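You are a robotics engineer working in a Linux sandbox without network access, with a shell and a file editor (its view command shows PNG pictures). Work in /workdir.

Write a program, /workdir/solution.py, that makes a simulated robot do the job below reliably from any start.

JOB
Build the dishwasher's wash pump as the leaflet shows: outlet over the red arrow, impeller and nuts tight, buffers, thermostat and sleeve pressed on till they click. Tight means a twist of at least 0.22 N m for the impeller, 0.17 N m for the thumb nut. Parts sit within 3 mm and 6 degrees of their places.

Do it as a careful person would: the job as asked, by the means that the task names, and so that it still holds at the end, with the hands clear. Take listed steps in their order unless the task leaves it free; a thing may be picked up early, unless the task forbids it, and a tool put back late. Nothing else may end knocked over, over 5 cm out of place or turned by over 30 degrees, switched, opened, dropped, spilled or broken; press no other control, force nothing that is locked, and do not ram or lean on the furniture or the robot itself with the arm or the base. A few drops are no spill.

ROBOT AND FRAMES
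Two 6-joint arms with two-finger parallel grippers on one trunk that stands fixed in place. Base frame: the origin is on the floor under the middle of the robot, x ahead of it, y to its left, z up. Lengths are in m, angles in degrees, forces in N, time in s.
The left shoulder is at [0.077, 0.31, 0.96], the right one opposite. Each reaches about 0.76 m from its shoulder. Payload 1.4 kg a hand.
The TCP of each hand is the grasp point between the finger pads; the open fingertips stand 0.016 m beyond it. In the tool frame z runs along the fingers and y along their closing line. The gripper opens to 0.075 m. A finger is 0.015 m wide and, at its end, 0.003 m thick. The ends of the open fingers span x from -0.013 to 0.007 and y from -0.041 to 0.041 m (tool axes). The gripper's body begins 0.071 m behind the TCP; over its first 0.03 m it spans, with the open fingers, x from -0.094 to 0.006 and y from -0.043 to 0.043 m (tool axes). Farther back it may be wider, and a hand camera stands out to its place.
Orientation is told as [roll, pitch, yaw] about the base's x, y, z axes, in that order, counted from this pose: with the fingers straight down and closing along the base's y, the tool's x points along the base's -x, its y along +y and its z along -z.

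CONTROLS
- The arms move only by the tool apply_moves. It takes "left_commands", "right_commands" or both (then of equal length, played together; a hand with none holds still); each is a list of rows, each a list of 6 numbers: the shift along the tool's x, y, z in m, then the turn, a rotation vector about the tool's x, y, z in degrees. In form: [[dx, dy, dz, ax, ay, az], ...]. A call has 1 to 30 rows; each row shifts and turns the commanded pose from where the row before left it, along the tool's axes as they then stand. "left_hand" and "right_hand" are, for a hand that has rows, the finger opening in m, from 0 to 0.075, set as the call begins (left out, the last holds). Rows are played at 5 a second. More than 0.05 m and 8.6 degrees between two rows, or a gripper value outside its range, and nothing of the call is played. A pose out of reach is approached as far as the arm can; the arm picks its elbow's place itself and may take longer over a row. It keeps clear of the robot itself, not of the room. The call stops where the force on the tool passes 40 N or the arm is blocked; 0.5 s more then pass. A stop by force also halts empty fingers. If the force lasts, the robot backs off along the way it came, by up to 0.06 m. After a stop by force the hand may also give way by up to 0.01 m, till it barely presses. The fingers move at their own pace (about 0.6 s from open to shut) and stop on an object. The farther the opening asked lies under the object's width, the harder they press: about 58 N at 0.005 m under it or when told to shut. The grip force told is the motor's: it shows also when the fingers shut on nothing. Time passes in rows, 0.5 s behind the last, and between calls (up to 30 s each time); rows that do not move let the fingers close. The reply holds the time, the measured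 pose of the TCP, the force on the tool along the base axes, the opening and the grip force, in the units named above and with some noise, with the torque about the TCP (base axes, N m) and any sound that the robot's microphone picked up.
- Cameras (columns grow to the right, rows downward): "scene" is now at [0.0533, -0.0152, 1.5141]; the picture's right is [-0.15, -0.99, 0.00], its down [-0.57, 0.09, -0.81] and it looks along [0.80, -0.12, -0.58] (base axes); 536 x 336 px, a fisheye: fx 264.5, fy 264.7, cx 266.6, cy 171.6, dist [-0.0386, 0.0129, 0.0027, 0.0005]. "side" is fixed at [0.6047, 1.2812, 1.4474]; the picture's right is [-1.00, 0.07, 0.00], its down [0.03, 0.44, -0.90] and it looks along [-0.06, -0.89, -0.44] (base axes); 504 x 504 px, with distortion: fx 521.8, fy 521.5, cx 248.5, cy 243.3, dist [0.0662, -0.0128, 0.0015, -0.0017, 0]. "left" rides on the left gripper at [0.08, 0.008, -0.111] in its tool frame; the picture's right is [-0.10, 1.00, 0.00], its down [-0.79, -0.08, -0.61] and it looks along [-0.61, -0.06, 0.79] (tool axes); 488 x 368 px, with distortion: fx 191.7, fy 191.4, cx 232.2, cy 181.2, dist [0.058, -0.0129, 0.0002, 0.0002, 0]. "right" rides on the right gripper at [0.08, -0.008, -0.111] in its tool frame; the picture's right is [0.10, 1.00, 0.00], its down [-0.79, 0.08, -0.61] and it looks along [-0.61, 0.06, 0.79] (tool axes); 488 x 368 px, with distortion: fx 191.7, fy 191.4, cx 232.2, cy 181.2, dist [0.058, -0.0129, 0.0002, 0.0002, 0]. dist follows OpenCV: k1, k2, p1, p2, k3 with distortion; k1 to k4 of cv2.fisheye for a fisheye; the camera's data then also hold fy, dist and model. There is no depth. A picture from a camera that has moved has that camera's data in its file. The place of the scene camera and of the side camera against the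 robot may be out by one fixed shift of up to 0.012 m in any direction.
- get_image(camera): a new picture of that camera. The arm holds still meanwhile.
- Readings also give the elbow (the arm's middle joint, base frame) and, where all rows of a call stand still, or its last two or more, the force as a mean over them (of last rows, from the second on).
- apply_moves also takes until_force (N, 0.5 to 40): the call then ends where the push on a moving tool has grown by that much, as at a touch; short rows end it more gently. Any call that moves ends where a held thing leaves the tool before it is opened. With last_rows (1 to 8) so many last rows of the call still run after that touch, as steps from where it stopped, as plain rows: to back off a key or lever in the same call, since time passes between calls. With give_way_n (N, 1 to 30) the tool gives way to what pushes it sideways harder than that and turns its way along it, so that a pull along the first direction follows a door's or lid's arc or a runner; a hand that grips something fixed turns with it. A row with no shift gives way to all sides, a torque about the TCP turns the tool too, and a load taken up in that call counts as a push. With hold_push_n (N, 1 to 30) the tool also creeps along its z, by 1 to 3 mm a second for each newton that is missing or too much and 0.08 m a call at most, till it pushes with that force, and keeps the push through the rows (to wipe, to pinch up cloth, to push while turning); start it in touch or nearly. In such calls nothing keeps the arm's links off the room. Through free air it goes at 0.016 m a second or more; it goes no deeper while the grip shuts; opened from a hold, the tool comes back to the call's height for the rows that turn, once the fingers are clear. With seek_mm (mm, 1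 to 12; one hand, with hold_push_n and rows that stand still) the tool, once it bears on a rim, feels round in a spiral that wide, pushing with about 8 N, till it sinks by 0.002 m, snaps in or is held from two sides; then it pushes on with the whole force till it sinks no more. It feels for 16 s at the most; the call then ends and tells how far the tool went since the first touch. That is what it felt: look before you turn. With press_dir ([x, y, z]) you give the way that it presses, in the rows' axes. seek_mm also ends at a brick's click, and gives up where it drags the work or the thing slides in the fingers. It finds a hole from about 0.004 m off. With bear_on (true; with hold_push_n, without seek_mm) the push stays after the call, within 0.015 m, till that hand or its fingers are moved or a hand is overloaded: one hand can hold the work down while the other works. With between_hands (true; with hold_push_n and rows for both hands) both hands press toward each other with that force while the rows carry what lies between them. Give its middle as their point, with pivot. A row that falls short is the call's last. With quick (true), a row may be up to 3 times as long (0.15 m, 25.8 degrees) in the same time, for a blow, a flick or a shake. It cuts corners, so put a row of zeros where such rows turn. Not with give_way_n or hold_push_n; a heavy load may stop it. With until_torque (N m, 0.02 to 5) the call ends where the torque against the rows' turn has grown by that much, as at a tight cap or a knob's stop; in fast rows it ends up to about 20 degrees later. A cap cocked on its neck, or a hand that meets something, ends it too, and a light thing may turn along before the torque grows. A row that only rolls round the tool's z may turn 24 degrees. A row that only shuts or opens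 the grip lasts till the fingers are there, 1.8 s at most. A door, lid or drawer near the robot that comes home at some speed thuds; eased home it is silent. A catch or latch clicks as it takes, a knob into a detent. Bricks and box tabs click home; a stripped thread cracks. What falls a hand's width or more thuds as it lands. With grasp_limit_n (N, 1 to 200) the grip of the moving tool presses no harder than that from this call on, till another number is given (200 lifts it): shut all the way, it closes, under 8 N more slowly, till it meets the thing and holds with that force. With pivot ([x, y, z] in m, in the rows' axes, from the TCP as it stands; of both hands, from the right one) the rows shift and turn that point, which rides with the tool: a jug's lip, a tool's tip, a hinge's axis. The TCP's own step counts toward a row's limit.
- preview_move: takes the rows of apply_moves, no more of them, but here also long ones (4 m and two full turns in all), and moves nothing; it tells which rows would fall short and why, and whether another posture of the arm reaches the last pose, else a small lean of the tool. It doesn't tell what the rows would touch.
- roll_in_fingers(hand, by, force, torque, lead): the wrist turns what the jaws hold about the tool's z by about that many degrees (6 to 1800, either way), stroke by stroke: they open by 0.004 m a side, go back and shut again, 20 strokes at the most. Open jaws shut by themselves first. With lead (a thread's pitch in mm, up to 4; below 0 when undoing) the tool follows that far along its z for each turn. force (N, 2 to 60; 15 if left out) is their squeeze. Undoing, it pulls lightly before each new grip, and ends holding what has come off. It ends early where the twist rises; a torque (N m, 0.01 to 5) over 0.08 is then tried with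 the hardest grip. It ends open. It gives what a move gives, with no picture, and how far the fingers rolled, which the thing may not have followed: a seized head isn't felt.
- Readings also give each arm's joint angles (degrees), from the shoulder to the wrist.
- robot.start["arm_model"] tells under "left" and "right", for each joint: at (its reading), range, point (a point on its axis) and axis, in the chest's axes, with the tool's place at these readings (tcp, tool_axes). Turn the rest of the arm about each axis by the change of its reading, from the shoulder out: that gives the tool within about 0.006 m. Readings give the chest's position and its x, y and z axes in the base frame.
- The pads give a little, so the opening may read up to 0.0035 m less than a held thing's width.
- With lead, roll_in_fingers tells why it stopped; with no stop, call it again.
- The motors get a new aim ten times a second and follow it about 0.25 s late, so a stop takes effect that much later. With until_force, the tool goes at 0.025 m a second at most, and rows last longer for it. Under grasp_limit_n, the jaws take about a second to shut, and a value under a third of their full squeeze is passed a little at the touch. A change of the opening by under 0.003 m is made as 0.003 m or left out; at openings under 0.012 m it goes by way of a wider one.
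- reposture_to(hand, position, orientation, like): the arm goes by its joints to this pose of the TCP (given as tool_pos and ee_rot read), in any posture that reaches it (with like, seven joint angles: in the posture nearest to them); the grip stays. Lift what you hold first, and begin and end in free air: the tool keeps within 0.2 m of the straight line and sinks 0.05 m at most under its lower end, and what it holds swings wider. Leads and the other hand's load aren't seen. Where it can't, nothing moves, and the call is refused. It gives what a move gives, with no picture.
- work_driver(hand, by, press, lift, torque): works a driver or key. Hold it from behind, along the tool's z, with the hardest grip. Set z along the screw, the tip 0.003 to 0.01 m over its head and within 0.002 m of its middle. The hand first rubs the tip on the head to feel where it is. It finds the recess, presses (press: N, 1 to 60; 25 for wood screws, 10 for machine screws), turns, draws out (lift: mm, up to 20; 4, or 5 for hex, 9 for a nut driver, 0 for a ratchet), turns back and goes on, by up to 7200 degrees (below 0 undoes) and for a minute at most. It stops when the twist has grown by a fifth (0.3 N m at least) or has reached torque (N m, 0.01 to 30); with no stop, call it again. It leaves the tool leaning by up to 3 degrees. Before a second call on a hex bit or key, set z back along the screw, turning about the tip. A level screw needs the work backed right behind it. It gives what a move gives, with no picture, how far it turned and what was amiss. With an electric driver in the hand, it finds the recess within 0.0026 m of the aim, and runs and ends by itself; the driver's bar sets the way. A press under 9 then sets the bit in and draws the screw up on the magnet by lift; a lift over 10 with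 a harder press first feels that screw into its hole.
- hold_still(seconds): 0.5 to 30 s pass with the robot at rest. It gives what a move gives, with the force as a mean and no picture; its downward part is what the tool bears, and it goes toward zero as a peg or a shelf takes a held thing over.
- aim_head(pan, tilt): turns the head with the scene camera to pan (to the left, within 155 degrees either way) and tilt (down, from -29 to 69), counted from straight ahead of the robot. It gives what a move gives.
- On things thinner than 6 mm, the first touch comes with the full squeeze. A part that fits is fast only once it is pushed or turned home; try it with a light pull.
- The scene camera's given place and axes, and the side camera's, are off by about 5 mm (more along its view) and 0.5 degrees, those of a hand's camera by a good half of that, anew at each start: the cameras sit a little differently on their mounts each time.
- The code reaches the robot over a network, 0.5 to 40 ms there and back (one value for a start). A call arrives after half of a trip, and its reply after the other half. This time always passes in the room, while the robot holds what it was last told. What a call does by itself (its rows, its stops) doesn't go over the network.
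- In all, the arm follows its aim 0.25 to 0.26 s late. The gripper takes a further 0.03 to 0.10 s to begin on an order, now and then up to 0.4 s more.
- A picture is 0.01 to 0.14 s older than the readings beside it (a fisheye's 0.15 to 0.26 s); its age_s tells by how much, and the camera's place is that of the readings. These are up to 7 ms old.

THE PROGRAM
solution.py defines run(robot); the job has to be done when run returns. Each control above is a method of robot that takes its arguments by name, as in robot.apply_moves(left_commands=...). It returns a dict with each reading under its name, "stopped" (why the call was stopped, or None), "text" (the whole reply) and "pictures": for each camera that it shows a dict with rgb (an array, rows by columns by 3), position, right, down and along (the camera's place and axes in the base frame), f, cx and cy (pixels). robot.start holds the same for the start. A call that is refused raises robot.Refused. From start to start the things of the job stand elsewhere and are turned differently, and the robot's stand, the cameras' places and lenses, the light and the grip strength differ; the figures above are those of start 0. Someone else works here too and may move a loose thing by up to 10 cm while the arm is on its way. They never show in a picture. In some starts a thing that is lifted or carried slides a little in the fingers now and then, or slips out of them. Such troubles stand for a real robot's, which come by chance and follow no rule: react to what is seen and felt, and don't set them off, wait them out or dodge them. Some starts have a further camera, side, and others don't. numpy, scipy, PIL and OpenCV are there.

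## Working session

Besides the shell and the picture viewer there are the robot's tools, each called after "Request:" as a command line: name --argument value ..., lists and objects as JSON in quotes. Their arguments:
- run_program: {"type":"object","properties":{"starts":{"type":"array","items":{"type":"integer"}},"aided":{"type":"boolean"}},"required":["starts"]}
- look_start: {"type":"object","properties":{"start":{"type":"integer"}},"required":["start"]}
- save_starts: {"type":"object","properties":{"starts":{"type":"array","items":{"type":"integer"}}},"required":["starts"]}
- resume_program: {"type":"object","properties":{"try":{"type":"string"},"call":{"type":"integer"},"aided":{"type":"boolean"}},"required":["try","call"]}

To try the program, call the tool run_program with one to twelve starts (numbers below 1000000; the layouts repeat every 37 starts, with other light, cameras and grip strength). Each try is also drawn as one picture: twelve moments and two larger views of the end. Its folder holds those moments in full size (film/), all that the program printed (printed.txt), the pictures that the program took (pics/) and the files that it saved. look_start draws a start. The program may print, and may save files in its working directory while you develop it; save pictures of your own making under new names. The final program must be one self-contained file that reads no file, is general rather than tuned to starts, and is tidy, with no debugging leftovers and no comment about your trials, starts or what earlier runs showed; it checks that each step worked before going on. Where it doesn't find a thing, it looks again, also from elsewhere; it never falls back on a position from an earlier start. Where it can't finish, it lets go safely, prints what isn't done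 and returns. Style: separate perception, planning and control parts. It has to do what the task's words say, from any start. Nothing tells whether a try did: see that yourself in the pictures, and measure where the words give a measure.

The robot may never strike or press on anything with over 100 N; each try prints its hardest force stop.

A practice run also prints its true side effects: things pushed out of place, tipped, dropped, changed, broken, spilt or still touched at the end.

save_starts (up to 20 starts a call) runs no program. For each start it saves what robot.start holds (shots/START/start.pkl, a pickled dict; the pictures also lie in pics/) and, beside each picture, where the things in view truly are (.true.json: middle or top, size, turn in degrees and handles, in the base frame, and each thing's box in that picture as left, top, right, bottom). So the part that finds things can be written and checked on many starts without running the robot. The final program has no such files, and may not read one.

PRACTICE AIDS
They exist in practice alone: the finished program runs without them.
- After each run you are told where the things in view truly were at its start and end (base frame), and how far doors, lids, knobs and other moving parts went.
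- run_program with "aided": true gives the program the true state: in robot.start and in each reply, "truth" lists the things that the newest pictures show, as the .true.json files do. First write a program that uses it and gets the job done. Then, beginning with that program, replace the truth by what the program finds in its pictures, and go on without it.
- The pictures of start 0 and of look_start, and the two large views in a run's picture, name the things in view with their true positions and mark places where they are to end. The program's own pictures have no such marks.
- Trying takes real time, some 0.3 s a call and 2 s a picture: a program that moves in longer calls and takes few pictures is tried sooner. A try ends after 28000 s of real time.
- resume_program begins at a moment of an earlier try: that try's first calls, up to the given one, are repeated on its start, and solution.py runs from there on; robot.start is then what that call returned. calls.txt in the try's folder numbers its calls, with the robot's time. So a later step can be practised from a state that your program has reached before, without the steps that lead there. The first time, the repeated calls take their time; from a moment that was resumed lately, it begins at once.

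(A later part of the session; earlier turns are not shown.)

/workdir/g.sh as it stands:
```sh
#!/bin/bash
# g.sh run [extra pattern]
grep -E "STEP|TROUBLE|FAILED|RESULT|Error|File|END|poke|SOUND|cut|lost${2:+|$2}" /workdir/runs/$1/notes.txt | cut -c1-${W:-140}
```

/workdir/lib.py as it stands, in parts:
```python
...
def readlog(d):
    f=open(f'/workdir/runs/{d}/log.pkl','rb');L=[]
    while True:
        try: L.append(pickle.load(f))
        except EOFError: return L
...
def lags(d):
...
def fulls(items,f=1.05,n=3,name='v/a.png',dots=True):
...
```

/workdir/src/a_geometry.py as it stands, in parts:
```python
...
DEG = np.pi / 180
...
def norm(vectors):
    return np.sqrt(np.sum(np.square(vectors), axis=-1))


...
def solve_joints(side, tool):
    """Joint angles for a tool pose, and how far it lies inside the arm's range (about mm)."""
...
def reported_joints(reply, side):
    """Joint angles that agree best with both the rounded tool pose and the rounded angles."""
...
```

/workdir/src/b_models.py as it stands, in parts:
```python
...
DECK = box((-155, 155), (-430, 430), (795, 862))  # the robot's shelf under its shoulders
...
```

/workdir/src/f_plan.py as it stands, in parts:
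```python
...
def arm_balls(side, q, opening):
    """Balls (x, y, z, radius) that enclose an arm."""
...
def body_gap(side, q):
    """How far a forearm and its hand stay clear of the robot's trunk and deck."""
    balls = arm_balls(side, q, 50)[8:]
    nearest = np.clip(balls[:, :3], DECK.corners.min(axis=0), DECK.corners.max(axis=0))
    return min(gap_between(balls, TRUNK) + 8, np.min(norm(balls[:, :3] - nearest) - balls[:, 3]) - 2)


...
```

View /workdir/v/a.png

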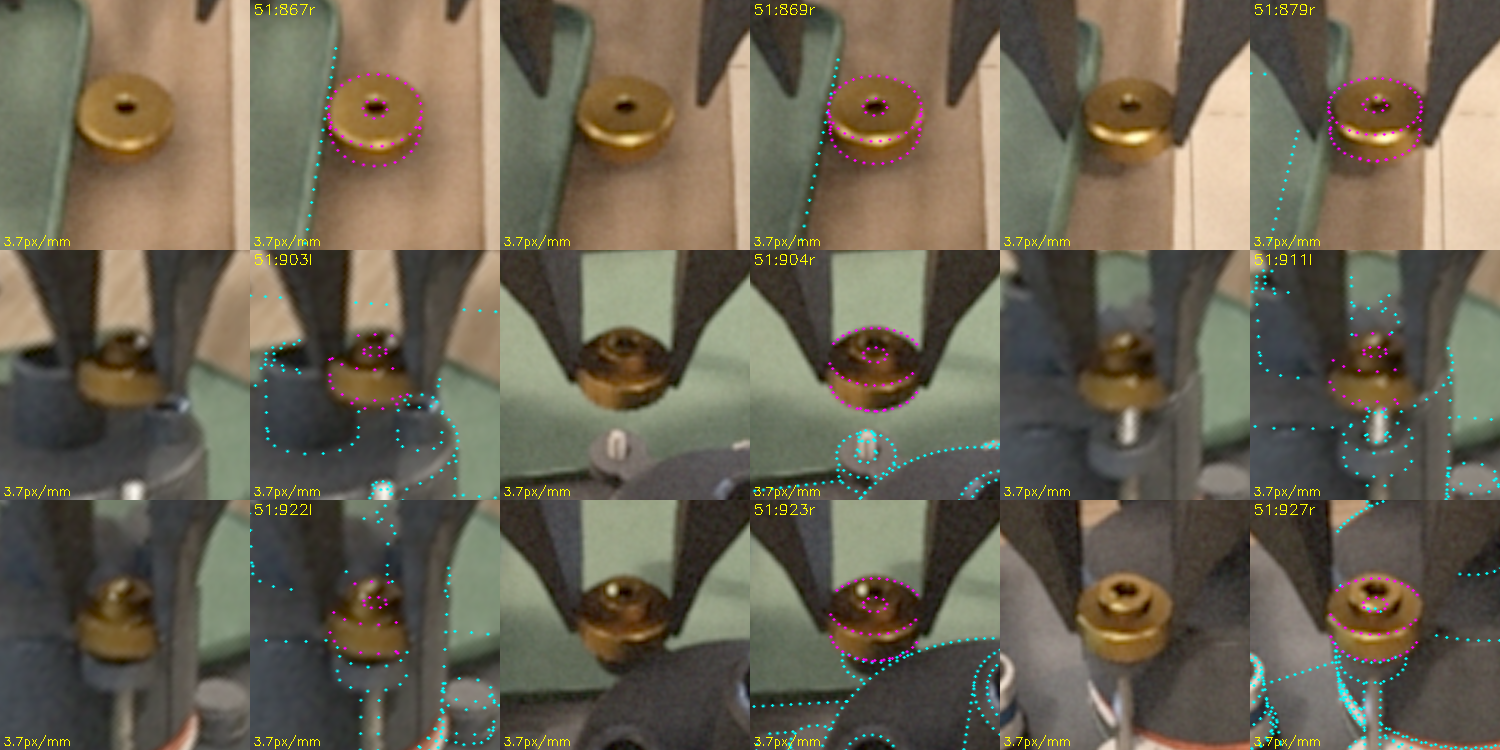

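```bash
cd /workdir && W=150 ./g.sh 017_start44 'plan|examined|search|astray' | grep -v RESULT | uniq -f 2 | head -75; echo; W=150 ./g.sh 017_start38 'plan|examined|search|astray' | grep -v RESULT | awk '$1>700' | uniq -f 2 | head -60
```

```text
  42   63.2 STEP 0 buffer 126.07 18.11
  42   63.2 plan buffer right 15.94 motor lean 36.00
  76   98.5 SOUND heard snap
  85  104.0 STEP 1 buffer 201.12 24.28
  85  104.0 plan buffer left 12.26 motor lean 42.00
 124  153.1 SOUND heard snap
 133  158.3 STEP 2 capacitor 294.32 30.11
 133  158.3 plan capacitor left 16.77 motor lean 29.00
 175  207.6 STEP 3 slinger 376.46 36.38
 175  207.6 plan slinger left 18.59 motor lean 15.00
 183  217.6 cut stopped in row 2 (left hand): the force on the tool passed its limit at 40 N (the readings are from after the stop); the commanded pos
 184  218.3 TROUBLE stopped in row 2 (left hand): the force on the tool passed its limit at 40 N (the readings are from after the stop); the commanded
 189  226.6 plan slinger left 18.62 motor lean 15.00
 190  229.7 SOUND heard thud, thud, thud
 191  229.7 lost slinger 0.02
 212  251.3 plan slinger left 13.95 motor lean 15.00
 214  257.8 lost slinger 0.10
 248  307.6 astray right [ 0.21  3.67 -4.    1.51 -0.07 -0.19]
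 271  342.6 plan slinger left 10.82 motor lean 36.00
 273  347.0 lost slinger 0.12
 315  406.4 plan slinger left 14.99 motor lean 15.00
 317  410.2 lost slinger 0.12
 348  451.0 plan slinger left 13.83 motor lean 15.00
 350  454.8 lost slinger 0.07
 357  460.8 plan slinger right 9.51 motor lean 22.00
 359  465.6 lost slinger 0.12
 381  488.2 plan slinger right 7.84 motor lean 36.00
 383  494.7 lost slinger 0.16
 384  494.7 TROUBLE the slinger could not be taken up
 388  502.3 plan slinger left 15.35 motor lean 15.00
 390  507.1 lost slinger 0.09
 391  507.1 plan slinger right 17.63 bench lean 22.00
 395  519.8 lost slinger 0.07
 412  535.5 lost housing 0.22
 415  541.6 plan slinger right 16.14 motor lean 22.00
 417  552.0 lost slinger 0.14
 419  558.0 SOUND heard thud
 427  569.9 plan slinger right 20.72 bench lean 15.00
 429  585.2 lost housing 0.26
 430  585.2 plan slinger right 16.98 motor lean 22.00
 432  595.5 lost slinger 0.15
 442  619.4 lost nut 0.04
 442  619.4 plan slinger right 14.88 motor lean 22.00
 444  626.9 lost slinger 0.15
 445  626.9 plan slinger right 16.38 motor lean 22.00
 447  635.4 lost slinger 0.01
 448  635.4 TROUBLE the slinger could not be taken up
 461  660.4 plan slinger right 13.63 motor lean 15.00
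 472  672.8 TROUBLE the slinger slipped out of the fingers
 475  676.4 search slinger None 
 477  679.6 search slinger [[  0.     0.     1.  ]
 490  709.6 examined slinger None 
 490  709.6 TROUBLE the slinger is not where it seemed to be
 503  732.0 examined slinger None 
 503  732.0 TROUBLE the slinger is not where it seemed to be
 525  768.7 examined slinger None 
 525  768.7 TROUBLE the slinger is not where it seemed to be
 537  792.4 examined slinger None 
 537  792.4 TROUBLE the slinger is not where it seemed to be
 556  820.0 examined slinger None 
 556  820.0 TROUBLE the slinger is not where it seemed to be
 579  851.2 examined slinger None 
 579  851.2 TROUBLE the slinger is not where it seemed to be
 602  881.7 examined slinger None 
 602  881.7 TROUBLE the slinger is not where it seemed to be
 638  941.8 examined slinger None 
 638  941.8 TROUBLE the slinger is not where it seemed to be
 638  941.8 FAILED 3 the slinger is not where it seemed to be
 643  952.4 STEP 4 seal plate 1523.01 260.12
 643  952.4 plan seal plate left 16.76 motor lean 22.00
 690  999.7 STEP 5 seal seat 1608.44 265.30
 690  999.7 plan seal seat left 16.75 motor lean 15.00
 710 1026.3 lost nut 0.23
 732 1048.4 STEP 6 spring seal 1704.81 271.31
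 732 1048.4 plan spring seal left 19.18 motor lean 15.00

 777  900.6 astray right [ 0.14  1.83 -4.35  2.82  0.09  0.14]
 779  902.2 cut None [('right hand out of reach, approached as far as the arm can', 'row 2 (row 2: joint 4 at its end (1 is at the shoulder); short by
 780  902.9 TROUBLE a move fell short
 805  933.8 STEP 13 nut 2319.52 140.18
 805  933.8 plan nut right 8.58 motor lean 29.00
 814  945.4 TROUBLE the fingers do not get to the nut
 819  951.9 plan nut right 18.54 motor lean 15.00
 852  987.1 astray right [ 0.18  0.93 -0.82  1.3  -0.2   3.59]
 902 1082.3 STEP 14 nut 2983.39 150.56
 906 1091.6 examined nut [[   0.02   -0.05    1.  ]
 906 1091.6 plan nut right 9.06 motor lean 29.00
 917 1101.7 TROUBLE the fingers do not get to the nut
 926 1115.9 examined nut [[   0.03   -0.04    1.  ]
 926 1115.9 plan nut right 8.59 motor lean 36.00
 938 1127.0 TROUBLE the fingers do not get to the nut
 947 1140.9 examined nut [[   0.01   -0.06    1.  ]
 947 1140.9 plan nut right 8.06 motor lean 36.00
 957 1150.5 TROUBLE the fingers do not get to the nut
 966 1164.1 examined nut [[   0.03   -0.01    1.  ]
 966 1164.1 plan nut right 8.44 motor lean 36.00
 982 1182.2 astray right [ 0.09 -2.01  0.51 -1.3   0.05  0.11]
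1009 1202.5 cut None [('right hand out of reach, approached as far as the arm can', 'row 6 (row 6: the arm would meet the other arm; short by 0.004 m 
1010 1203.3 TROUBLE a move fell short
1013 1205.8 cut None [('right hand out of reach, approached as far as the arm can', 'row 1 (row 1: the arm would meet the other arm; short by 0.007 m 
1014 1206.6 TROUBLE a move fell short
1015 1207.3 cut None [('right hand out of reach, approached as far as the arm can', 'row 1 (row 1: the arm would meet the other arm; short by 0.01 m a
1016 1208.0 TROUBLE a move fell short
1017 1208.8 cut None [('right hand out of reach, approached as far as the arm can', 'row 1 (row 1: the arm would meet the other arm; short by 0.011 m 
1018 1209.5 TROUBLE a move fell short
1019 1210.2 cut None [('right hand out of reach, approached as far as the arm can', 'row 1 (row 1: the arm would meet the other arm; short by 0.011 m 
1020 1211.0 TROUBLE a move fell short
1021 1211.7 cut None [('right hand out of reach, approached as far as the arm can', 'row 1 (row 1: the arm would meet the other arm; short by 0.01 m a
1022 1212.4 TROUBLE a move fell short
1023 1213.2 cut None [('right hand out of reach, approached as far as the arm can', 'row 1 (row 1: the arm would meet the other arm; short by 0.01 m a
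1024 1213.9 TROUBLE a move fell short
1025 1214.6 cut None [('right hand out of reach, approached as far as the arm can', 'row 1 (row 1: the arm would meet the other arm; short by 0.011 m 
1026 1215.4 TROUBLE a move fell short
1027 1216.1 cut None [('right hand out of reach, approached as far as the arm can', 'row 1 (row 1: the arm would meet the other arm; short by 0.011 m 
1028 1216.8 TROUBLE a move fell short
1028 1216.8 FAILED 14 a move fell short
1029 1217.6 cut None [('right hand out of reach, approached as far as the arm can', 'row 1 (row 1: the arm would meet the other arm; short by 0.012 m 
1031 1219.0 cut None [('right hand out of reach, approached as far as the arm can', 'row 1 (row 1: the arm would meet the other arm; short by 0.01 m a
1033 1220.5 cut None [('right hand out of reach, approached as far as the arm can', 'row 1 (row 1: the arm would meet the other arm; short by 0.012 m 
1037 1230.1 STEP 15 nut 3292.57 164.16
1059 1259.0 cut stopped in row 4 (right hand): the held thing left the tool; the commanded pose is now the measured one []
1061 1261.0 TROUBLE stopped in row 4 (right hand): the held thing left the tool; the commanded pose is now the measured one
1091 1296.5 STEP 16 nut 3541.16 171.37
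1113 1327.2 STEP 17 thermostat 3626.98 177.67
1113 1327.2 plan thermostat right 11.81 housing lean 60.68
1172 1393.7 SOUND heard snap
1179 1399.1 STEP 18 sleeve 3824.89 186.07
1179 1399.1 plan sleeve right 17.57 housing lean 15.00
1229 1446.8 poke sleeve right lean 15.45
1245 1463.7 SOUND heard snap
1253 1468.2 STEP 19 clamp ring 4062.23 194.42
1253 1468.2 plan clamp ring right 17.63 sleeve lean 15.00
1296 1513.8 END 4220.22 199.68
```

```bash
cd /workdir && export OMP_NUM_THREADS=1 OPENBLAS_NUM_THREADS=1; awk '$1>=175 && $1<=192' runs/017_start44/notes.txt | cut -c1-190; python - <<'E'
from lib import *
L=readlog('017_start44')
for n in range(176,192):
    name,kw,r=L[n]
    if name!='get_image': print(n,name,np.array(r['left_tool_pos'])*1000,r['left_ee_rot'],r['left_ft_force'],r['left_joint angles'],r['left_grip_width'])
fulls([('017_start44',[177,179,181,182,191])],n=3)
E
awk '$1>=805 && $1<=816' runs/017_start38/notes.txt | cut -c1-190;awk '$1>=906 && $1<=918' runs/017_start38/notes.txt | cut -c1-190
```

```text
 175  207.6 look right {capacitor:0.40}
 175  207.6 RESULT capacitor merit 0.53 [ 0.27 -0.49  0.53] [0.13 0.23 0.  ] z 8.83 
 175  207.6 STEP 3 slinger 376.46 36.38
 175  207.6 plan slinger left 18.59 motor lean 15.00
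 177  212.3 look left {slinger:0.71}
 179  213.6 look left {slinger:0.51}
 180  214.7 creep [ 0.16 -0.91 -2.36] dq [ 0.    0.35  0.   -0.17  0.    0.97] miss [-0.02 -0.07  0.17 -0.32  0.04 -0.02] [ 0.35  0.31 -0.07]
 182  216.3 creep [ 0.54  0.2  -1.31] dq [ 0.    0.21  0.   -0.29  0.    0.28] miss [-0.   -0.15 -0.01  0.29  0.08  0.2 ] [-0.57 -0.42  0.93]
 182  216.3 at grip slinger [ 0.56  0.41 -0.94] [ 0.36 -0.09 -1.83]
 183  217.6 cut stopped in row 2 (left hand): the force on the tool passed its limit at 40 N (the readings are from after the stop); the commanded pose is now the measured one []
 184  218.3 TROUBLE stopped in row 2 (left hand): the force on the tool passed its limit at 40 N (the readings are from after the stop); the commanded pose is now the measured one
 189  226.6 plan slinger left 18.62 motor lean 15.00
 190  229.7 SOUND heard thud, thud, thud
 191  229.7 lost slinger 0.02
 191  229.7 look left {slinger:0.02}
 192  229.7 look left {}
176 apply_moves [353.7 590.9 805.7] [1.9, -16.9, 39.7] [-3.1, -2.9, 0.3] [-44.1, 34.3, 0.0, 100.4, 28.3, 90.6, -4.2] 0.0221
178 apply_moves [354.3 593.5 771.6] [1.8, -17.0, 40.1] [0.0, 0.5, 1.5] [-44.2, 38.8, 0.0, 102.0, 22.1, 90.6, -4.0] 0.0221
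180 apply_moves [354.8 592.9 769.1] [1.6, -17.1, 41.0] [0.0, 0.2, 1.6] [-44.2, 39.0, 0.0, 102.2, 21.7, 90.6, -3.0] 0.0221
181 apply_moves [353.9 592.2 761.8] [1.7, -16.8, 41.5] [-0.2, -1.2, 1.6] [-44.2, 40.1, 0.0, 102.3, 20.8, 90.9, -2.6] 0.0221
182 apply_moves [353.9 592.  761.4] [1.6, -16.7, 42.0] [-1.2, -0.2, 1.7] [-44.2, 40.1, 0.0, 102.3, 20.8, 91.0, -2.1] 0.0221
183 apply_moves [354.8 593.9 763.7] [1.8, -17.2, 42.1] [1.1, 1.6, 0.4] [-44.2, 39.9, 0.0, 102.2, 20.7, 91.2, -2.0] 0.0113
184 reposture_to [354.9 593.9 763.8] [1.8, -17.2, 42.1] [0.7, 0.4, -0.8] [-44.2, 39.8, 0.0, 102.2, 20.7, 91.2, -2.0] 0.0113
185 apply_moves [354.3 593.7 824.6] [1.8, -17.1, 42.0] [0.2, -0.4, -1.1] [-44.2, 32.7, 0.0, 98.2, 31.9, 91.2, -2.1] 0.011
186 apply_moves [246.6 531.  990.4] [2.5, -17.1, 31.8] [2.4, 1.5, 1.4] [-50.2, -1.2, 0.0, 103.0, 61.2, 87.0, -17.5] 0.011
187 aim_head [246.6 531.  990.3] [2.5, -17.1, 31.8] [1.6, 1.1, 1.3] [-50.2, -1.2, 0.0, 103.0, 61.2, 87.0, -17.5] 0.011
188 hold_still [246.5 530.9 990.3] [2.5, -17.1, 31.9] [1.7, 2.0, 1.8] [-50.2, -1.2, 0.0, 103.0, 61.2, 87.0, -17.5] 0.0113
190 apply_moves [352.8 591.5 804.9] [1.9, -16.9, 40.3] [-2.1, -0.9, 0.5] [-44.2, 34.4, 0.0, 100.5, 28.2, 90.8, -3.7] 0.0221
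 805  933.8 look right {nut:0.59}
 805  933.8 RESULT nut merit 0.59 [ 0.12 -0.25  0.82] [ 0.22 -1.89  0.01] z 118.82 
 805  933.8 STEP 13 nut 2319.52 140.18
 805  933.8 plan nut right 8.58 motor lean 29.00
 807  939.0 look right {nut:0.53}
 809  940.4 look right {nut:0.50}
 811  942.6 creep [ 1.35 -1.52 -4.04] dq [-0.1   1.32  0.   -1.51  0.    0.  ] miss [-0.22 -1.23 -0.    1.51  0.34  0.09] [-1.38  1.49  4.05]
 812  943.5 creep [ 2.3  -2.59 -6.9 ] dq [-0.17  2.25  0.   -2.57  0.    0.  ] miss [-0.1  -2.01  0.01  2.38  0.56 -0.16] [-1.81  3.28  6.65]
 813  944.5 creep [ 0.78 -4.79 -9.34] dq [-0.93  3.03  0.   -3.1   0.    0.  ] miss [-0.45 -2.45 -0.04  3.07  1.43  0.32] [-1.06  4.61  8.96]
 814  945.4 creep [ 1.74 -6.18 -9.52] dq [-1.03  3.08  0.   -3.51  0.    0.  ] miss [-0.25 -2.57 -0.07  3.43  1.25 -0.13] [-1.9   5.63  9.35]
 814  945.4 at grip nut [ 1.12 -1.58 -3.41] [-3.8   1.57  3.16]
 814  945.4 TROUBLE the fingers do not get to the nut
 906 1091.6 look right {}
 906 1091.6 rests nut [(np.float64(1.08), 2, -67), (np.float64(0.92), 180, -24), (np.float64(0.5), 90, 141), (np.float64(0.45), 90, -38)]
 906 1091.6 examined nut [[   0.02   -0.05    1.  ]
 906 1091.6 plan nut right 9.06 motor lean 29.00
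 908 1093.9 look right {nut:0.66}
 910 1095.3 look right {nut:0.49}
 911 1096.3 creep [ 0.86  0.64 -0.27] dq [0.31 0.   0.   0.   0.   0.64] miss [-0.13  0.14  0.14 -0.33  0.   -0.13] [-0.42 -0.22 -0.56]
 912 1097.0 creep [0.75 0.89 0.55] dq [0.   0.   0.   0.   0.37 0.  ] miss [-0.07  0.02 -0.04  0.15 -0.06  0.22] [-0.44 -0.21 -0.24]
 914 1098.9 creep [-0.76  0.2  -5.13] dq [ 0.    1.55  0.   -0.98 -0.09  0.68] miss [ 0.05 -1.46 -0.08  1.15  0.1  -0.1 ] [ 0.87 -0.08  5.03]
 915 1099.8 creep [-1.4   0.03 -8.55] dq [ 0.    2.55  0.   -1.63 -0.26  1.11] miss [ 0.01 -2.24 -0.35  2.17  0.29 -0.29] [1.45 0.05 8.39]
 916 1100.7 creep [ -1.98  -0.17 -10.87] dq [ 0.    3.2   0.   -2.04 -0.42  1.41] miss [-0.44 -2.77 -0.2   2.41  0.89 -0.32] [ 1.63  0.26 10.39]
 917 1101.7 creep [ -0.51  -0.4  -10.41] dq [ 0.    3.11  0.   -2.34 -0.19  0.99] miss [-0.18 -2.84 -0.11  2.49  0.5  -0.67] [ 0.48  0.84 10.12]
 917 1101.7 at grip nut [-0.49 -0.63 -4.13] [-0.99  1.45 -0.89]
 917 1101.7 TROUBLE the fingers do not get to the nut
```

View /workdir/v/a.png

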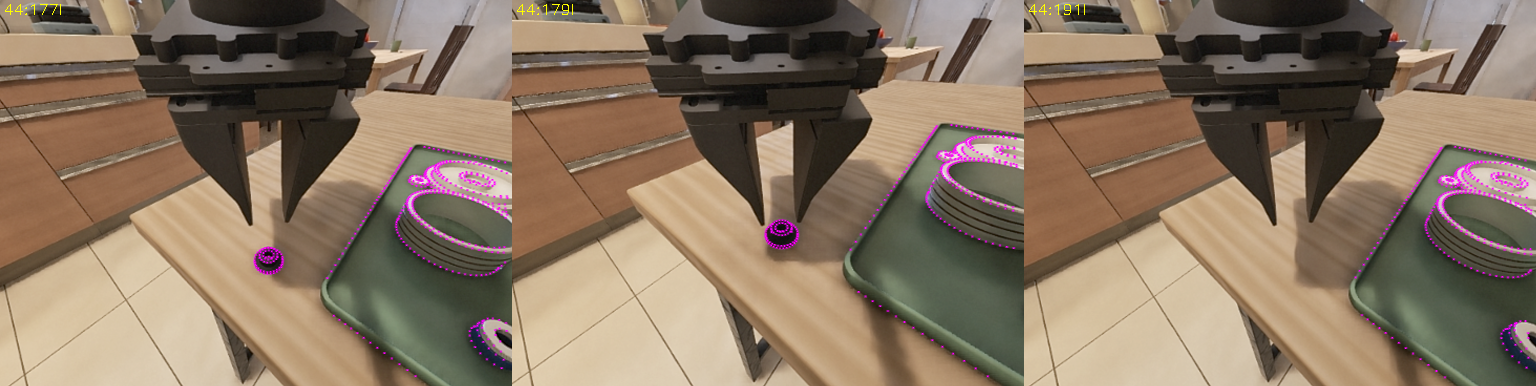

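```bash
cd /workdir && export OMP_NUM_THREADS=1 OPENBLAS_NUM_THREADS=1; cat > an10.py <<'E'
from lib import *
d=sys.argv[1];R=eval(sys.argv[2])
for n,h,cmd,r in lags(d):
    if n in R:
        q=reported_joints(r,h);qa=solve_joints(h,cmd)[0]
        b=arm_balls(h,q,50)[8:];nearest=np.clip(b[:,:3],DECK.corners.min(0),DECK.corners.max(0));g=norm(b[:,:3]-nearest)-b[:,3]
        print(n,h[0],np.array(r[h+'_tool_pos'])*1000,r[h+'_ee_rot'],'F',r[h+'_ft_force'],'q',(q/DEG).round(),'lag',((qa-q)/DEG).round(1),'gap %.0f aimgap %.0f'%(body_gap(h,q),body_gap(h,qa)),'ball',g.argmin()+8,b[g.argmin(),:3].round(),[k for k in r if 'reach' in k])
E
python an10.py 017_start38 "[*range(806,816),*range(907,918),*range(967,984),*range(774,780)]"; python an10.py 017_start68 "[*range(883,897)]"; python an10.py 017_start51 "[*range(70,80),153]"; python an10.py 017_start47 "[*range(1366,1372)]"; sed -n 150,227p src/a_geometry.py
```

```text
774 r [445.  -43.9 901.6] [1.7, -11.3, 131.9] F [-2.1, -1.9, -1.2] q [ 35.  49. -38.  -8.  11.  97.] lag [ 0.1  0.9 -1.8  1.3  0.1  0.2] gap 198 aimgap 199 ball 18 [388. -22. 979.] []
777 r [443.2 -45.1 922.2] [2.0, -11.4, 131.9] F [-1.4, -0.3, -0.8] q [ 35.  49. -43.  -2.  11.  97.] lag [ 0.1  1.8 -4.4  2.8  0.1  0.1] gap 199 aimgap 201 ball 18 [387. -24. 999.] []
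779 r [443.5 -45.2 922. ] [2.0, -11.3, 131.9] F [-0.7, 0.1, 1.1] q [ 35.  49. -43.  -3.  11.  97.] lag [ 0.   1.8 -4.4  2.9  0.4 -0.5] gap 199 aimgap 202 ball 18 [387. -24. 999.] ['right hand out of reach, approached as far as the arm can']
806 r [ 239.4 -392.2  807.4] [1.9, -29.2, 43.5] F [1.4, -1.4, -1.4] q [-40.  -1.  59. -60.  29.  83.] lag [-0.6 -0.9  0.7 -0.1  0.6  0.6] gap 18 aimgap 16 ball 17 [ 207. -385.  876.] []
808 r [ 235.5 -388.6  773.3] [3.1, -29.3, 43.0] F [0.5, -1.4, 1.3] q [-40.   7.  62. -70.  29.  83.] lag [-0.8  0.3  0.5  0.   0.6  0.7] gap 6 aimgap 3 ball 16 [ 172. -457.  858.] []
810 r [ 234.3 -388.2  765.5] [3.4, -29.7, 42.4] F [-2.6, 1.7, 11.6] q [-40.   9.  63. -73.  30.  83.] lag [-0.3  1.6  0.4 -1.4  0.1  0.7] gap 5 aimgap 4 ball 16 [ 170. -457.  850.] []
811 r [ 234.3 -388.2  765.5] [3.5, -30.0, 42.1] F [-2.0, 1.4, 12.5] q [-40.   9.  63. -73.  30.  83.] lag [-0.5  1.6  0.4 -1.5 -0.2  0.6] gap 5 aimgap 4 ball 16 [ 169. -457.  849.] []
812 r [ 234.7 -387.7  765.2] [3.8, -30.6, 41.6] F [-4.5, 1.2, 16.2] q [-41.  10.  63. -73.  31.  83.] lag [-0.6  2.4  0.4 -2.4 -0.8  0.8] gap 4 aimgap 5 ball 16 [ 169. -457.  848.] []
813 r [ 234.4 -388.   764.8] [4.4, -32.0, 40.2] F [-6.3, 2.1, 23.0] q [-42.  10.  63. -73.  32.  84.] lag [-0.2  2.8  0.5 -3.1 -2.2  0.5] gap 4 aimgap 6 ball 16 [ 166. -458.  845.] []
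814 r [ 234.2 -388.6  764.6] [5.1, -33.1, 38.4] F [-5.0, 1.4, 22.5] q [-43.  11.  63. -73.  33.  84.] lag [-0.4  2.9  0.5 -3.5 -3.5  0.6] gap 4 aimgap 5 ball 16 [ 163. -458.  843.] []
815 r [ 231.3 -396.3  822.3] [3.9, -30.4, 39.3] F [0.4, 0.6, -0.8] q [-43.  -4.  57. -54.  31.  84.] lag [-0.6 -0.9 -0.5  1.  -0.6  0.5] gap 18 aimgap 19 ball 17 [ 200. -389.  892.] []
907 r [ 232.5 -386.5  802.4] [6.5, -29.7, 40.3] F [1.3, 0.7, -0.5] q [-40.   2.  58. -58.  30.  83.] lag [-0.4  0.6 -0.6  0.   0.4  0.6] gap 13 aimgap 16 ball 16 [ 170. -457.  886.] []
909 r [ 234.7 -391.2  773.5] [5.9, -29.9, 40.6] F [0.6, -0.3, 1.4] q [-41.   9.  60. -67.  30.  84.] lag [ 0.1  0.4 -0.4  0.3  0.3  0.2] gap 10 aimgap 11 ball 16 [ 171. -462.  857.] []
911 r [ 235.1 -390.8  772.6] [5.5, -30.0, 41.4] F [1.4, -1.0, 1.4] q [-41.   9.  60. -68.  30.  84.] lag [-0.1  0.3 -0.5  0.6  0.3  0.4] gap 10 aimgap 12 ball 16 [ 172. -462.  856.] []
912 r [ 235.4 -390.2  773. ] [5.6, -30.3, 41.5] F [-0.9, 2.1, 0.4] q [-41.   9.  60. -67.  31.  85.] lag [ 0.   0.3 -0.5  0.5  0.3  0.2] gap 10 aimgap 11 ball 16 [ 172. -462.  856.] []
913 r [ 236.  -390.9  766.9] [5.5, -30.6, 40.9] F [-3.0, 1.2, 10.1] q [-41.  11.  61. -70.  31.  84.] lag [ 0.3  1.9 -0.1 -1.1  0.1 -0.4] gap 10 aimgap 10 ball 16 [ 172. -462.  849.] []
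914 r [ 236.2 -390.8  766.8] [5.4, -30.6, 41.5] F [-2.5, 0.5, 12.3] q [-41.  11.  61. -70.  31.  85.] lag [ 0.2  2.  -0.  -1.  -0.5  0.5] gap 11 aimgap 11 ball 16 [ 172. -462.  849.] []
915 r [ 236.3 -390.8  766.7] [5.5, -30.7, 42.2] F [-4.8, 0.9, 18.1] q [-41.  11.  60. -69.  31.  86.] lag [ 0.2  2.8  0.3 -2.  -0.7  0.7] gap 12 aimgap 11 ball 16 [ 173. -463.  849.] []
916 r [ 236.  -390.8  766.2] [5.6, -31.2, 42.6] F [-6.2, 0.4, 25.3] q [-42.  12.  60. -69.  31.  87.] lag [ 0.6  3.3  0.5 -2.2 -1.3  0.7] gap 13 aimgap 10 ball 16 [ 173. -464.  848.] []
917 r [ 236.  -390.4  765.9] [5.7, -31.5, 42.6] F [-7.3, -0.8, 26.6] q [-42.  12.  60. -69.  32.  87.] lag [ 0.8  3.4  0.6 -2.3 -0.9  1.1] gap 13 aimgap 10 ball 16 [ 173. -465.  847.] []
967 r [ 235.7 -391.5  807.9] [3.7, -34.8, 43.1] F [0.4, 1.0, 2.1] q [-45.   1.  58. -56.  35.  90.] lag [-0.7  1.5 -0.2 -0.3  1.2  1.3] gap 11 aimgap 10 ball 17 [ 200. -390.  876.] []
969 r [ 235.1 -389.8  775.8] [4.7, -34.8, 43.0] F [-1.0, 0.8, 1.3] q [-45.  10.  60. -66.  35.  90.] lag [-0.3  1.3 -0.2 -0.6  1.2  1.1] gap 9 aimgap 10 ball 17 [ 200. -389.  844.] []
971 r [ 236.8 -390.   773.7] [4.4, -34.8, 43.5] F [-0.1, -0.3, 1.8] q [-44.  10.  60. -67.  35.  90.] lag [-0.6  1.5 -0.2 -0.5  1.4  1.3] gap 11 aimgap 11 ball 17 [ 202. -389.  842.] []
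972 r [ 235.4 -388.7  772.2] [5.0, -35.0, 43.0] F [0.1, 0.8, 0.0] q [-44.  11.  61. -67.  35.  90.] lag [-0.7  1.2 -0.3 -0.4  1.2  1.2] gap 9 aimgap 10 ball 17 [ 200. -389.  840.] []
973 r [ 236.7 -390.8  772.4] [4.4, -35.5, 42.9] F [1.1, 1.1, 1.3] q [-45.  11.  60. -67.  36.  91.] lag [-0.8  1.2 -0.3  0.   1.2  1.5] gap 10 aimgap 10 ball 17 [ 201. -390.  840.] []
974 r [ 235.8 -390.6  766. ] [4.5, -35.8, 42.7] F [-2.0, -1.1, 10.6] q [-45.  12.  61. -69.  36.  91.] lag [-0.6  2.2  0.1 -1.8  1.   1.4] gap 9 aimgap 9 ball 17 [ 200. -390.  833.] []
975 r [ 235.3 -390.6  765.7] [4.3, -35.9, 42.8] F [-1.1, 0.8, 8.6] q [-46.  12.  61. -69.  36.  91.] lag [-0.6  2.5  0.  -1.3  0.9  1.6] gap 8 aimgap 7 ball 17 [ 199. -390.  833.] []
976 r [ 235.9 -389.9  765.5] [4.5, -36.8, 42.4] F [-4.6, 0.7, 14.9] q [-46.  13.  61. -69.  37.  91.] lag [-0.1  2.9  0.  -1.9  0.5  1.8] gap 8 aimgap 8 ball 17 [ 199. -390.  832.] []
977 r [ 235.8 -389.9  765.1] [4.6, -38.0, 42.0] F [-5.6, -0.4, 16.3] q [-47.  13.  61. -70.  38.  92.] lag [-0.1  3.4 -0.  -2.4 -0.7  1.5] gap 7 aimgap 5 ball 17 [ 198. -391.  831.] []
978 r [ 234.  -389.9  763.6] [4.8, -39.1, 41.5] F [-4.5, -1.4, 17.1] q [-48.  14.  61. -70.  39.  94.] lag [-0.1  3.3 -0.1 -2.6 -1.7  1.2] gap 4 aimgap 2 ball 17 [ 195. -392.  829.] []
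979 r [ 232.8 -389.9  760.8] [5.4, -38.9, 41.2] F [-1.9, -1.0, 13.2] q [-48.  15.  61. -70.  39.  94.] lag [ 0.   2.3  0.1 -2.5 -1.4  0.9] gap 4 aimgap 2 ball 17 [ 195. -392.  827.] []
980 r [ 229.7 -392.7  794.7] [5.2, -37.4, 41.5] F [-0.3, -0.4, -2.3] q [-48.   6.  59. -58.  37.  94.] lag [-0.   0.4 -1.   0.4  0.1  0.9] gap 2 aimgap 5 ball 17 [ 193. -394.  862.] []
982 l [ 429.    55.6 1016.5] [-0.5, -44.0, -50.9] F [-2.0, 0.9, -0.7] q [-29.   9.   4. -55. -15. -16.] lag [ 0.2  1.3 -1.2 -0.5 -0.9 -0.5] gap 147 aimgap 149 ball 15 [ 339.  168. 1040.] []
982 r [358.  -99.8 895.4] [2.0, -35.8, 44.0] F [0.2, -0.7, -2.0] q [ 31.   2.  37. -74.  10.  11.] lag [ 0.1 -2.   0.5 -1.3  0.   0.1] gap 98 aimgap 103 ball 15 [ 260. -200.  939.] []
883 r [ 282.4 -360.8  813. ] [-1.7, -36.2, 47.0] F [1.9, -0.7, -0.9] q [-30.  -2.  61. -70.  35.  73.] lag [-0.3  1.   0.8 -2.5  1.  -0. ] gap 11 aimgap 12 ball 15 [ 184. -461.  855.] []
885 r [ 280.6 -357.8  785. ] [-0.7, -36.5, 36.1] F [0.2, -4.1, 1.4] q [-29.   2.  68. -88.  32.  60.] lag [ 1.2  3.7  2.3 -7.8 -1.4 -4.6] gap -17 aimgap -25 ball 15 [ 166. -439.  827.] ['right hand out of reach, approached as far as the arm can']
887 r [ 280.3 -356.4  842.9] [-0.9, -36.5, 36.2] F [0.0, -0.2, -2.3] q [-29. -13.  62. -67.  32.  59.] lag [-0.  -0.4 -0.8  0.5 -0.3 -0. ] gap -6 aimgap -1 ball 15 [ 166. -438.  885.] []
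888 l [240.7 518.3 990.3] [-1.5, -13.9, 36.6] F [2.2, 3.3, 3.0] q [ 51.  -0.  12. -25.  -5. -14.] lag [ 0.1 -0.7  1.   0.4  0.6  0.3] gap 161 aimgap 156 ball 24 [259. 500. 988.] []
888 r [ 266.  -512.6  987.6] [0.5, -15.5, -32.4] F [-2.1, 1.5, -0.5] q [-46.   1.  11. -27.   4.  13.] lag [-0.4  0.6 -0.8  0.4 -0.4 -0.3] gap 172 aimgap 173 ball 20 [ 283. -494.  985.] []
892 r [ 282.7 -360.9  805.8] [-1.1, -42.4, 47.8] F [0.2, -0.4, 0.4] q [-35.   2.  61. -71.  42.  80.] lag [ 0.1  0.5  0.2 -0.2  0.8  0.6] gap 15 aimgap 14 ball 15 [ 184. -466.  833.] []
894 r [ 282.5 -358.5  774. ] [-1.1, -42.9, 48.8] F [-1.1, -0.3, 1.2] q [-35.  11.  63. -82.  42.  81.] lag [ 0.5  0.4  0.2 -0.6  0.6 -0.1] gap 15 aimgap 14 ball 15 [ 186. -465.  800.] []
896 r [ 282.4 -357.8  835.1] [-0.8, -42.9, 48.6] F [-0.1, 0.2, -1.1] q [-35.  -4.  58. -61.  42.  81.] lag [ 0.3 -0.5 -0.4 -0.4  0.6 -0.3] gap 15 aimgap 18 ball 15 [ 186. -465.  861.] []
71 l [537.6 -28.1 885.3] [15.1, -55.7, -117.4] F [-3.6, 1.0, 0.9] q [-23.  63. -49. -34. -54. -75.] lag [-0.4  0.5  0.8 -0.3 -0.6 -0.3] gap 276 aimgap 275 ball 8 [ 409.  148. 1081.] []
71 r [362.7 -82.  808.5] [2.7, -8.0, -77.3] F [-0.4, -0.3, 1.5] q [  33.   29.   18.  -47.   -8. -110.] lag [ 0.3  0.7  0.1 -0.2 -0.3 -0.3] gap 142 aimgap 140 ball 21 [332. -98. 877.] []
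74 r [361.9 -79.4 796.4] [4.1, -6.5, -78.4] F [-0.5, -0.1, 0.7] q [  33.   29.   21.  -52.   -8. -111.] lag [ 0.2  0.3  0.5 -0.5  0.2 -0.5] gap 139 aimgap 136 ball 21 [330. -97. 864.] []
77 r [362.8 -79.4 793.7] [4.4, -6.1, -82.5] F [-0.7, -0.3, 1.3] q [  33.   29.   22.  -52.   -7. -116.] lag [ 0.2  0.8 -0.1  0.1  0.4 -0.5] gap 138 aimgap 137 ball 21 [329. -95. 861.] []
78 r [362.4 -79.6 791.4] [4.1, -6.1, -84.4] F [-0.5, -1.2, -0.5] q [  33.   30.   22.  -52.   -7. -118.] lag [ 0.1  0.4 -0.1 -0.   0.5 -0.3] gap 138 aimgap 137 ball 21 [329. -94. 859.] []
79 r [362.4 -79.8 791.4] [4.0, -6.1, -84.4] F [-0.7, -1.6, 0.6] q [  33.   30.   22.  -52.   -7. -118.] lag [ 0.1  0.4 -1.2  1.5  0.7 -2. ] gap 138 aimgap 139 ball 21 [329. -94. 859.] ['right hand out of reach, approached as far as the arm can']
153 l [530.4 249.4 883.2] [3.0, -8.6, -16.9] F [-5.1, 0.8, -0.5] q [ -8.  51. -38. -22.   2.  -9.] lag [-0.4  1.  -0.8  0.6 -0.3 -0.5] gap 268 aimgap 268 ball 15 [429. 274. 985.] []
153 r [ 533.1 -306.9  885.9] [-1.4, -8.0, 8.1] F [-8.0, -0.2, -0.6] q [  0.  53. -42. -19.  -0.   8.] lag [-0.2 -1.1  3.4 -1.6 -0.2 -0.4] gap 272 aimgap 265 ball 15 [ 430. -319.  990.] []
1366 r [ 347.3 -310.3  769.1] [3.8, 24.2, 48.9] F [-2.3, -0.8, 0.2] q [ 10.  47.   9. -34. -12.  36.] lag [-0.   1.5 -1.3 -0.6  0.3  0.7] gap 152 aimgap 155 ball 15 [ 332. -340.  912.] []
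1367 r [ 347.8 -310.1  769.4] [4.0, 24.2, 49.2] F [-1.7, 0.8, 2.0] q [ 10.  47.   9. -34. -12.  36.] lag [-0.   1.4 -1.1 -0.8  0.2  0.5] gap 153 aimgap 155 ball 15 [ 333. -340.  912.] []
1368 r [ 351.1 -309.6  806. ] [3.5, 23.6, 49.2] F [-0.1, 0.2, -1.5] q [ 10.  42.   8. -29. -12.  36.] lag [ 0.1 -0.  -1.   0.1  0.2  0.6] gap 162 aimgap 168 ball 20 [ 333. -292.  803.] []
1370 l [309.8  53.4 961. ] [-57.2, -22.1, 55.1] F [1.9, -0.8, 1.1] q [-49. -22.  60. -95.  24.  79.] lag [ 0.  -1.5  0.6  0.6  0.2  0.2] gap 34 aimgap 32 ball 15 [169.  23. 987.] []
1371 r [ 353.8 -310.8  943.6] [3.0, 23.4, 49.2] F [2.8, 0.2, -1.0] q [ 10.  30.  -7.  -3. -12.  37.] lag [ 15.8 -13.2  43.7 -97.8  67.5  -1.2] gap 181 aimgap 157 ball 20 [ 336. -293.  940.] ['right hand out of reach, approached as far as the arm can']
    """Tool pose, joint places and joint axes for joint angles q."""
    place, axes = shoulder(side), np.eye(3)
    places, directions = np.empty((6, 3)), np.empty((6, 3))
    for k in range(6):
        places[k], directions[k] = place, axes @ JOINT_AXES[k]
        axes = axes @ rotation(JOINT_AXES[k] * q[k])
        place = place + axes @ LINKS[k]
    return pose(place, axes @ FINGERS_DOWN), places, directions


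def forward(side, q):
    return chain(side, q)[0]


def jacobian(side, q, point=None):
    """Shift of a point that rides with the tool (the TCP if none), and turn, for each joint."""
    tool, places, directions = chain(side, q)
    point = tool[:3, 3] if point is None else point
    return np.vstack([np.cross(directions, point - places).T, directions.T])


def solve_joints(side, tool):
    """Joint angles for a tool pose, and how far it lies inside the arm's range (about mm)."""
    axes = tool[:3, :3] @ FINGERS_DOWN
    wrist = tool[:3, 3] - axes @ LINKS[5] - shoulder(side)
    swing = bearing(wrist)
    axes = rotation(-Z * swing) @ axes
    pitch, sway = np.arctan2(axes[0, 2], axes[2, 2]), -np.arcsin(np.clip(axes[1, 2], -1, 1))
    roll = bearing((rotation(Y * pitch) @ rotation(X * sway)).T @ axes[:, 0])
    out = np.hypot(*wrist[:2]) - LINKS[0, 0] - LINKS[3, 2] * np.sin(pitch)
    up = wrist[2] - LINKS[3, 2] * np.cos(pitch)
    upper, lower, span = norm(LINKS[1]), norm(LINKS[2]), np.hypot(out, up)
    bend = np.arccos(np.clip((span ** 2 - upper ** 2 - lower ** 2) / (2 * upper * lower), -1, 1))
    lift = np.arctan2(out, up) - np.arctan2(lower * np.sin(bend), upper + lower * np.cos(bend))
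    elbow = bend - np.arctan2(LINKS[2, 0], LINKS[2, 2])
    q = np.array([swing, lift, elbow, pitch - lift - elbow, sway, roll])
    return q, min(STRETCH - span, np.min(np.minimum(q - JOINT_LOW, JOINT_HIGH - q)) / DEG)


def gravity_torques(side, q):
    """Rough torques (N m) that the arm's own weight puts on its joints."""
    tool, places, directions = chain(side, q)
    masses = ((1, (places[1] + places[2]) / 2, 1.0), (2, (places[2] + places[3]) / 2, 0.9),
              (2, places[3], 0.4), (5, transform(tool, (-30, 0, -130)), 1.1))
    torques = np.zeros(6)
    for last, centre, kilograms in masses:
        arm = centre - places[:last + 1]
        axes = directions[:last + 1]
        torques[:last + 1] += kilograms * 9.81e-3 * (arm[:, 0] * axes[:, 1] - arm[:, 1] * axes[:, 0])
    return torques


def lead_for(side, q, force, point):
    """How far the joints' aims must lie ahead of q to push with a force at a point of the tool."""
    slope = jacobian(side, q, transform(forward(side, q), point))
    return slope[:3].T @ force / 1000 / STIFFNESS


def reported_tool(reply, side):
    axes = Rotation.from_euler('xyz', reply[side + '_ee_rot'], degrees=True).as_matrix()
    return pose(np.multiply(reply[side + '_tool_pos'], 1000), axes @ FINGERS_DOWN)


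def reported_joints(reply, side):
    """Joint angles that agree best with both the rounded tool pose and the rounded angles."""
    a, s = reply[side + '_joint angles'], SIGN[side]
    q = np.array([-s * a[0], a[1], a[3] - 90, a[4] - 90, s * (a[5] - 90), s * a[6]]) * DEG
    weights = np.repeat([.6, 1 / DEG], 3)
    slope = jacobian(side, q) * weights[:, None]
    miss = difference(reported_tool(reply, side), forward(side, q)) * weights
    return q + np.linalg.solve(slope.T @ slope + np.eye(6) / DEG ** 2, slope.T @ miss)


def reported_camera(picture):
    axes = np.column_stack([picture['right'], picture['down'], picture['along']])
    return pose(np.multiply(picture['position'], 1000), Rotation.from_matrix(axes).as_matrix())
```

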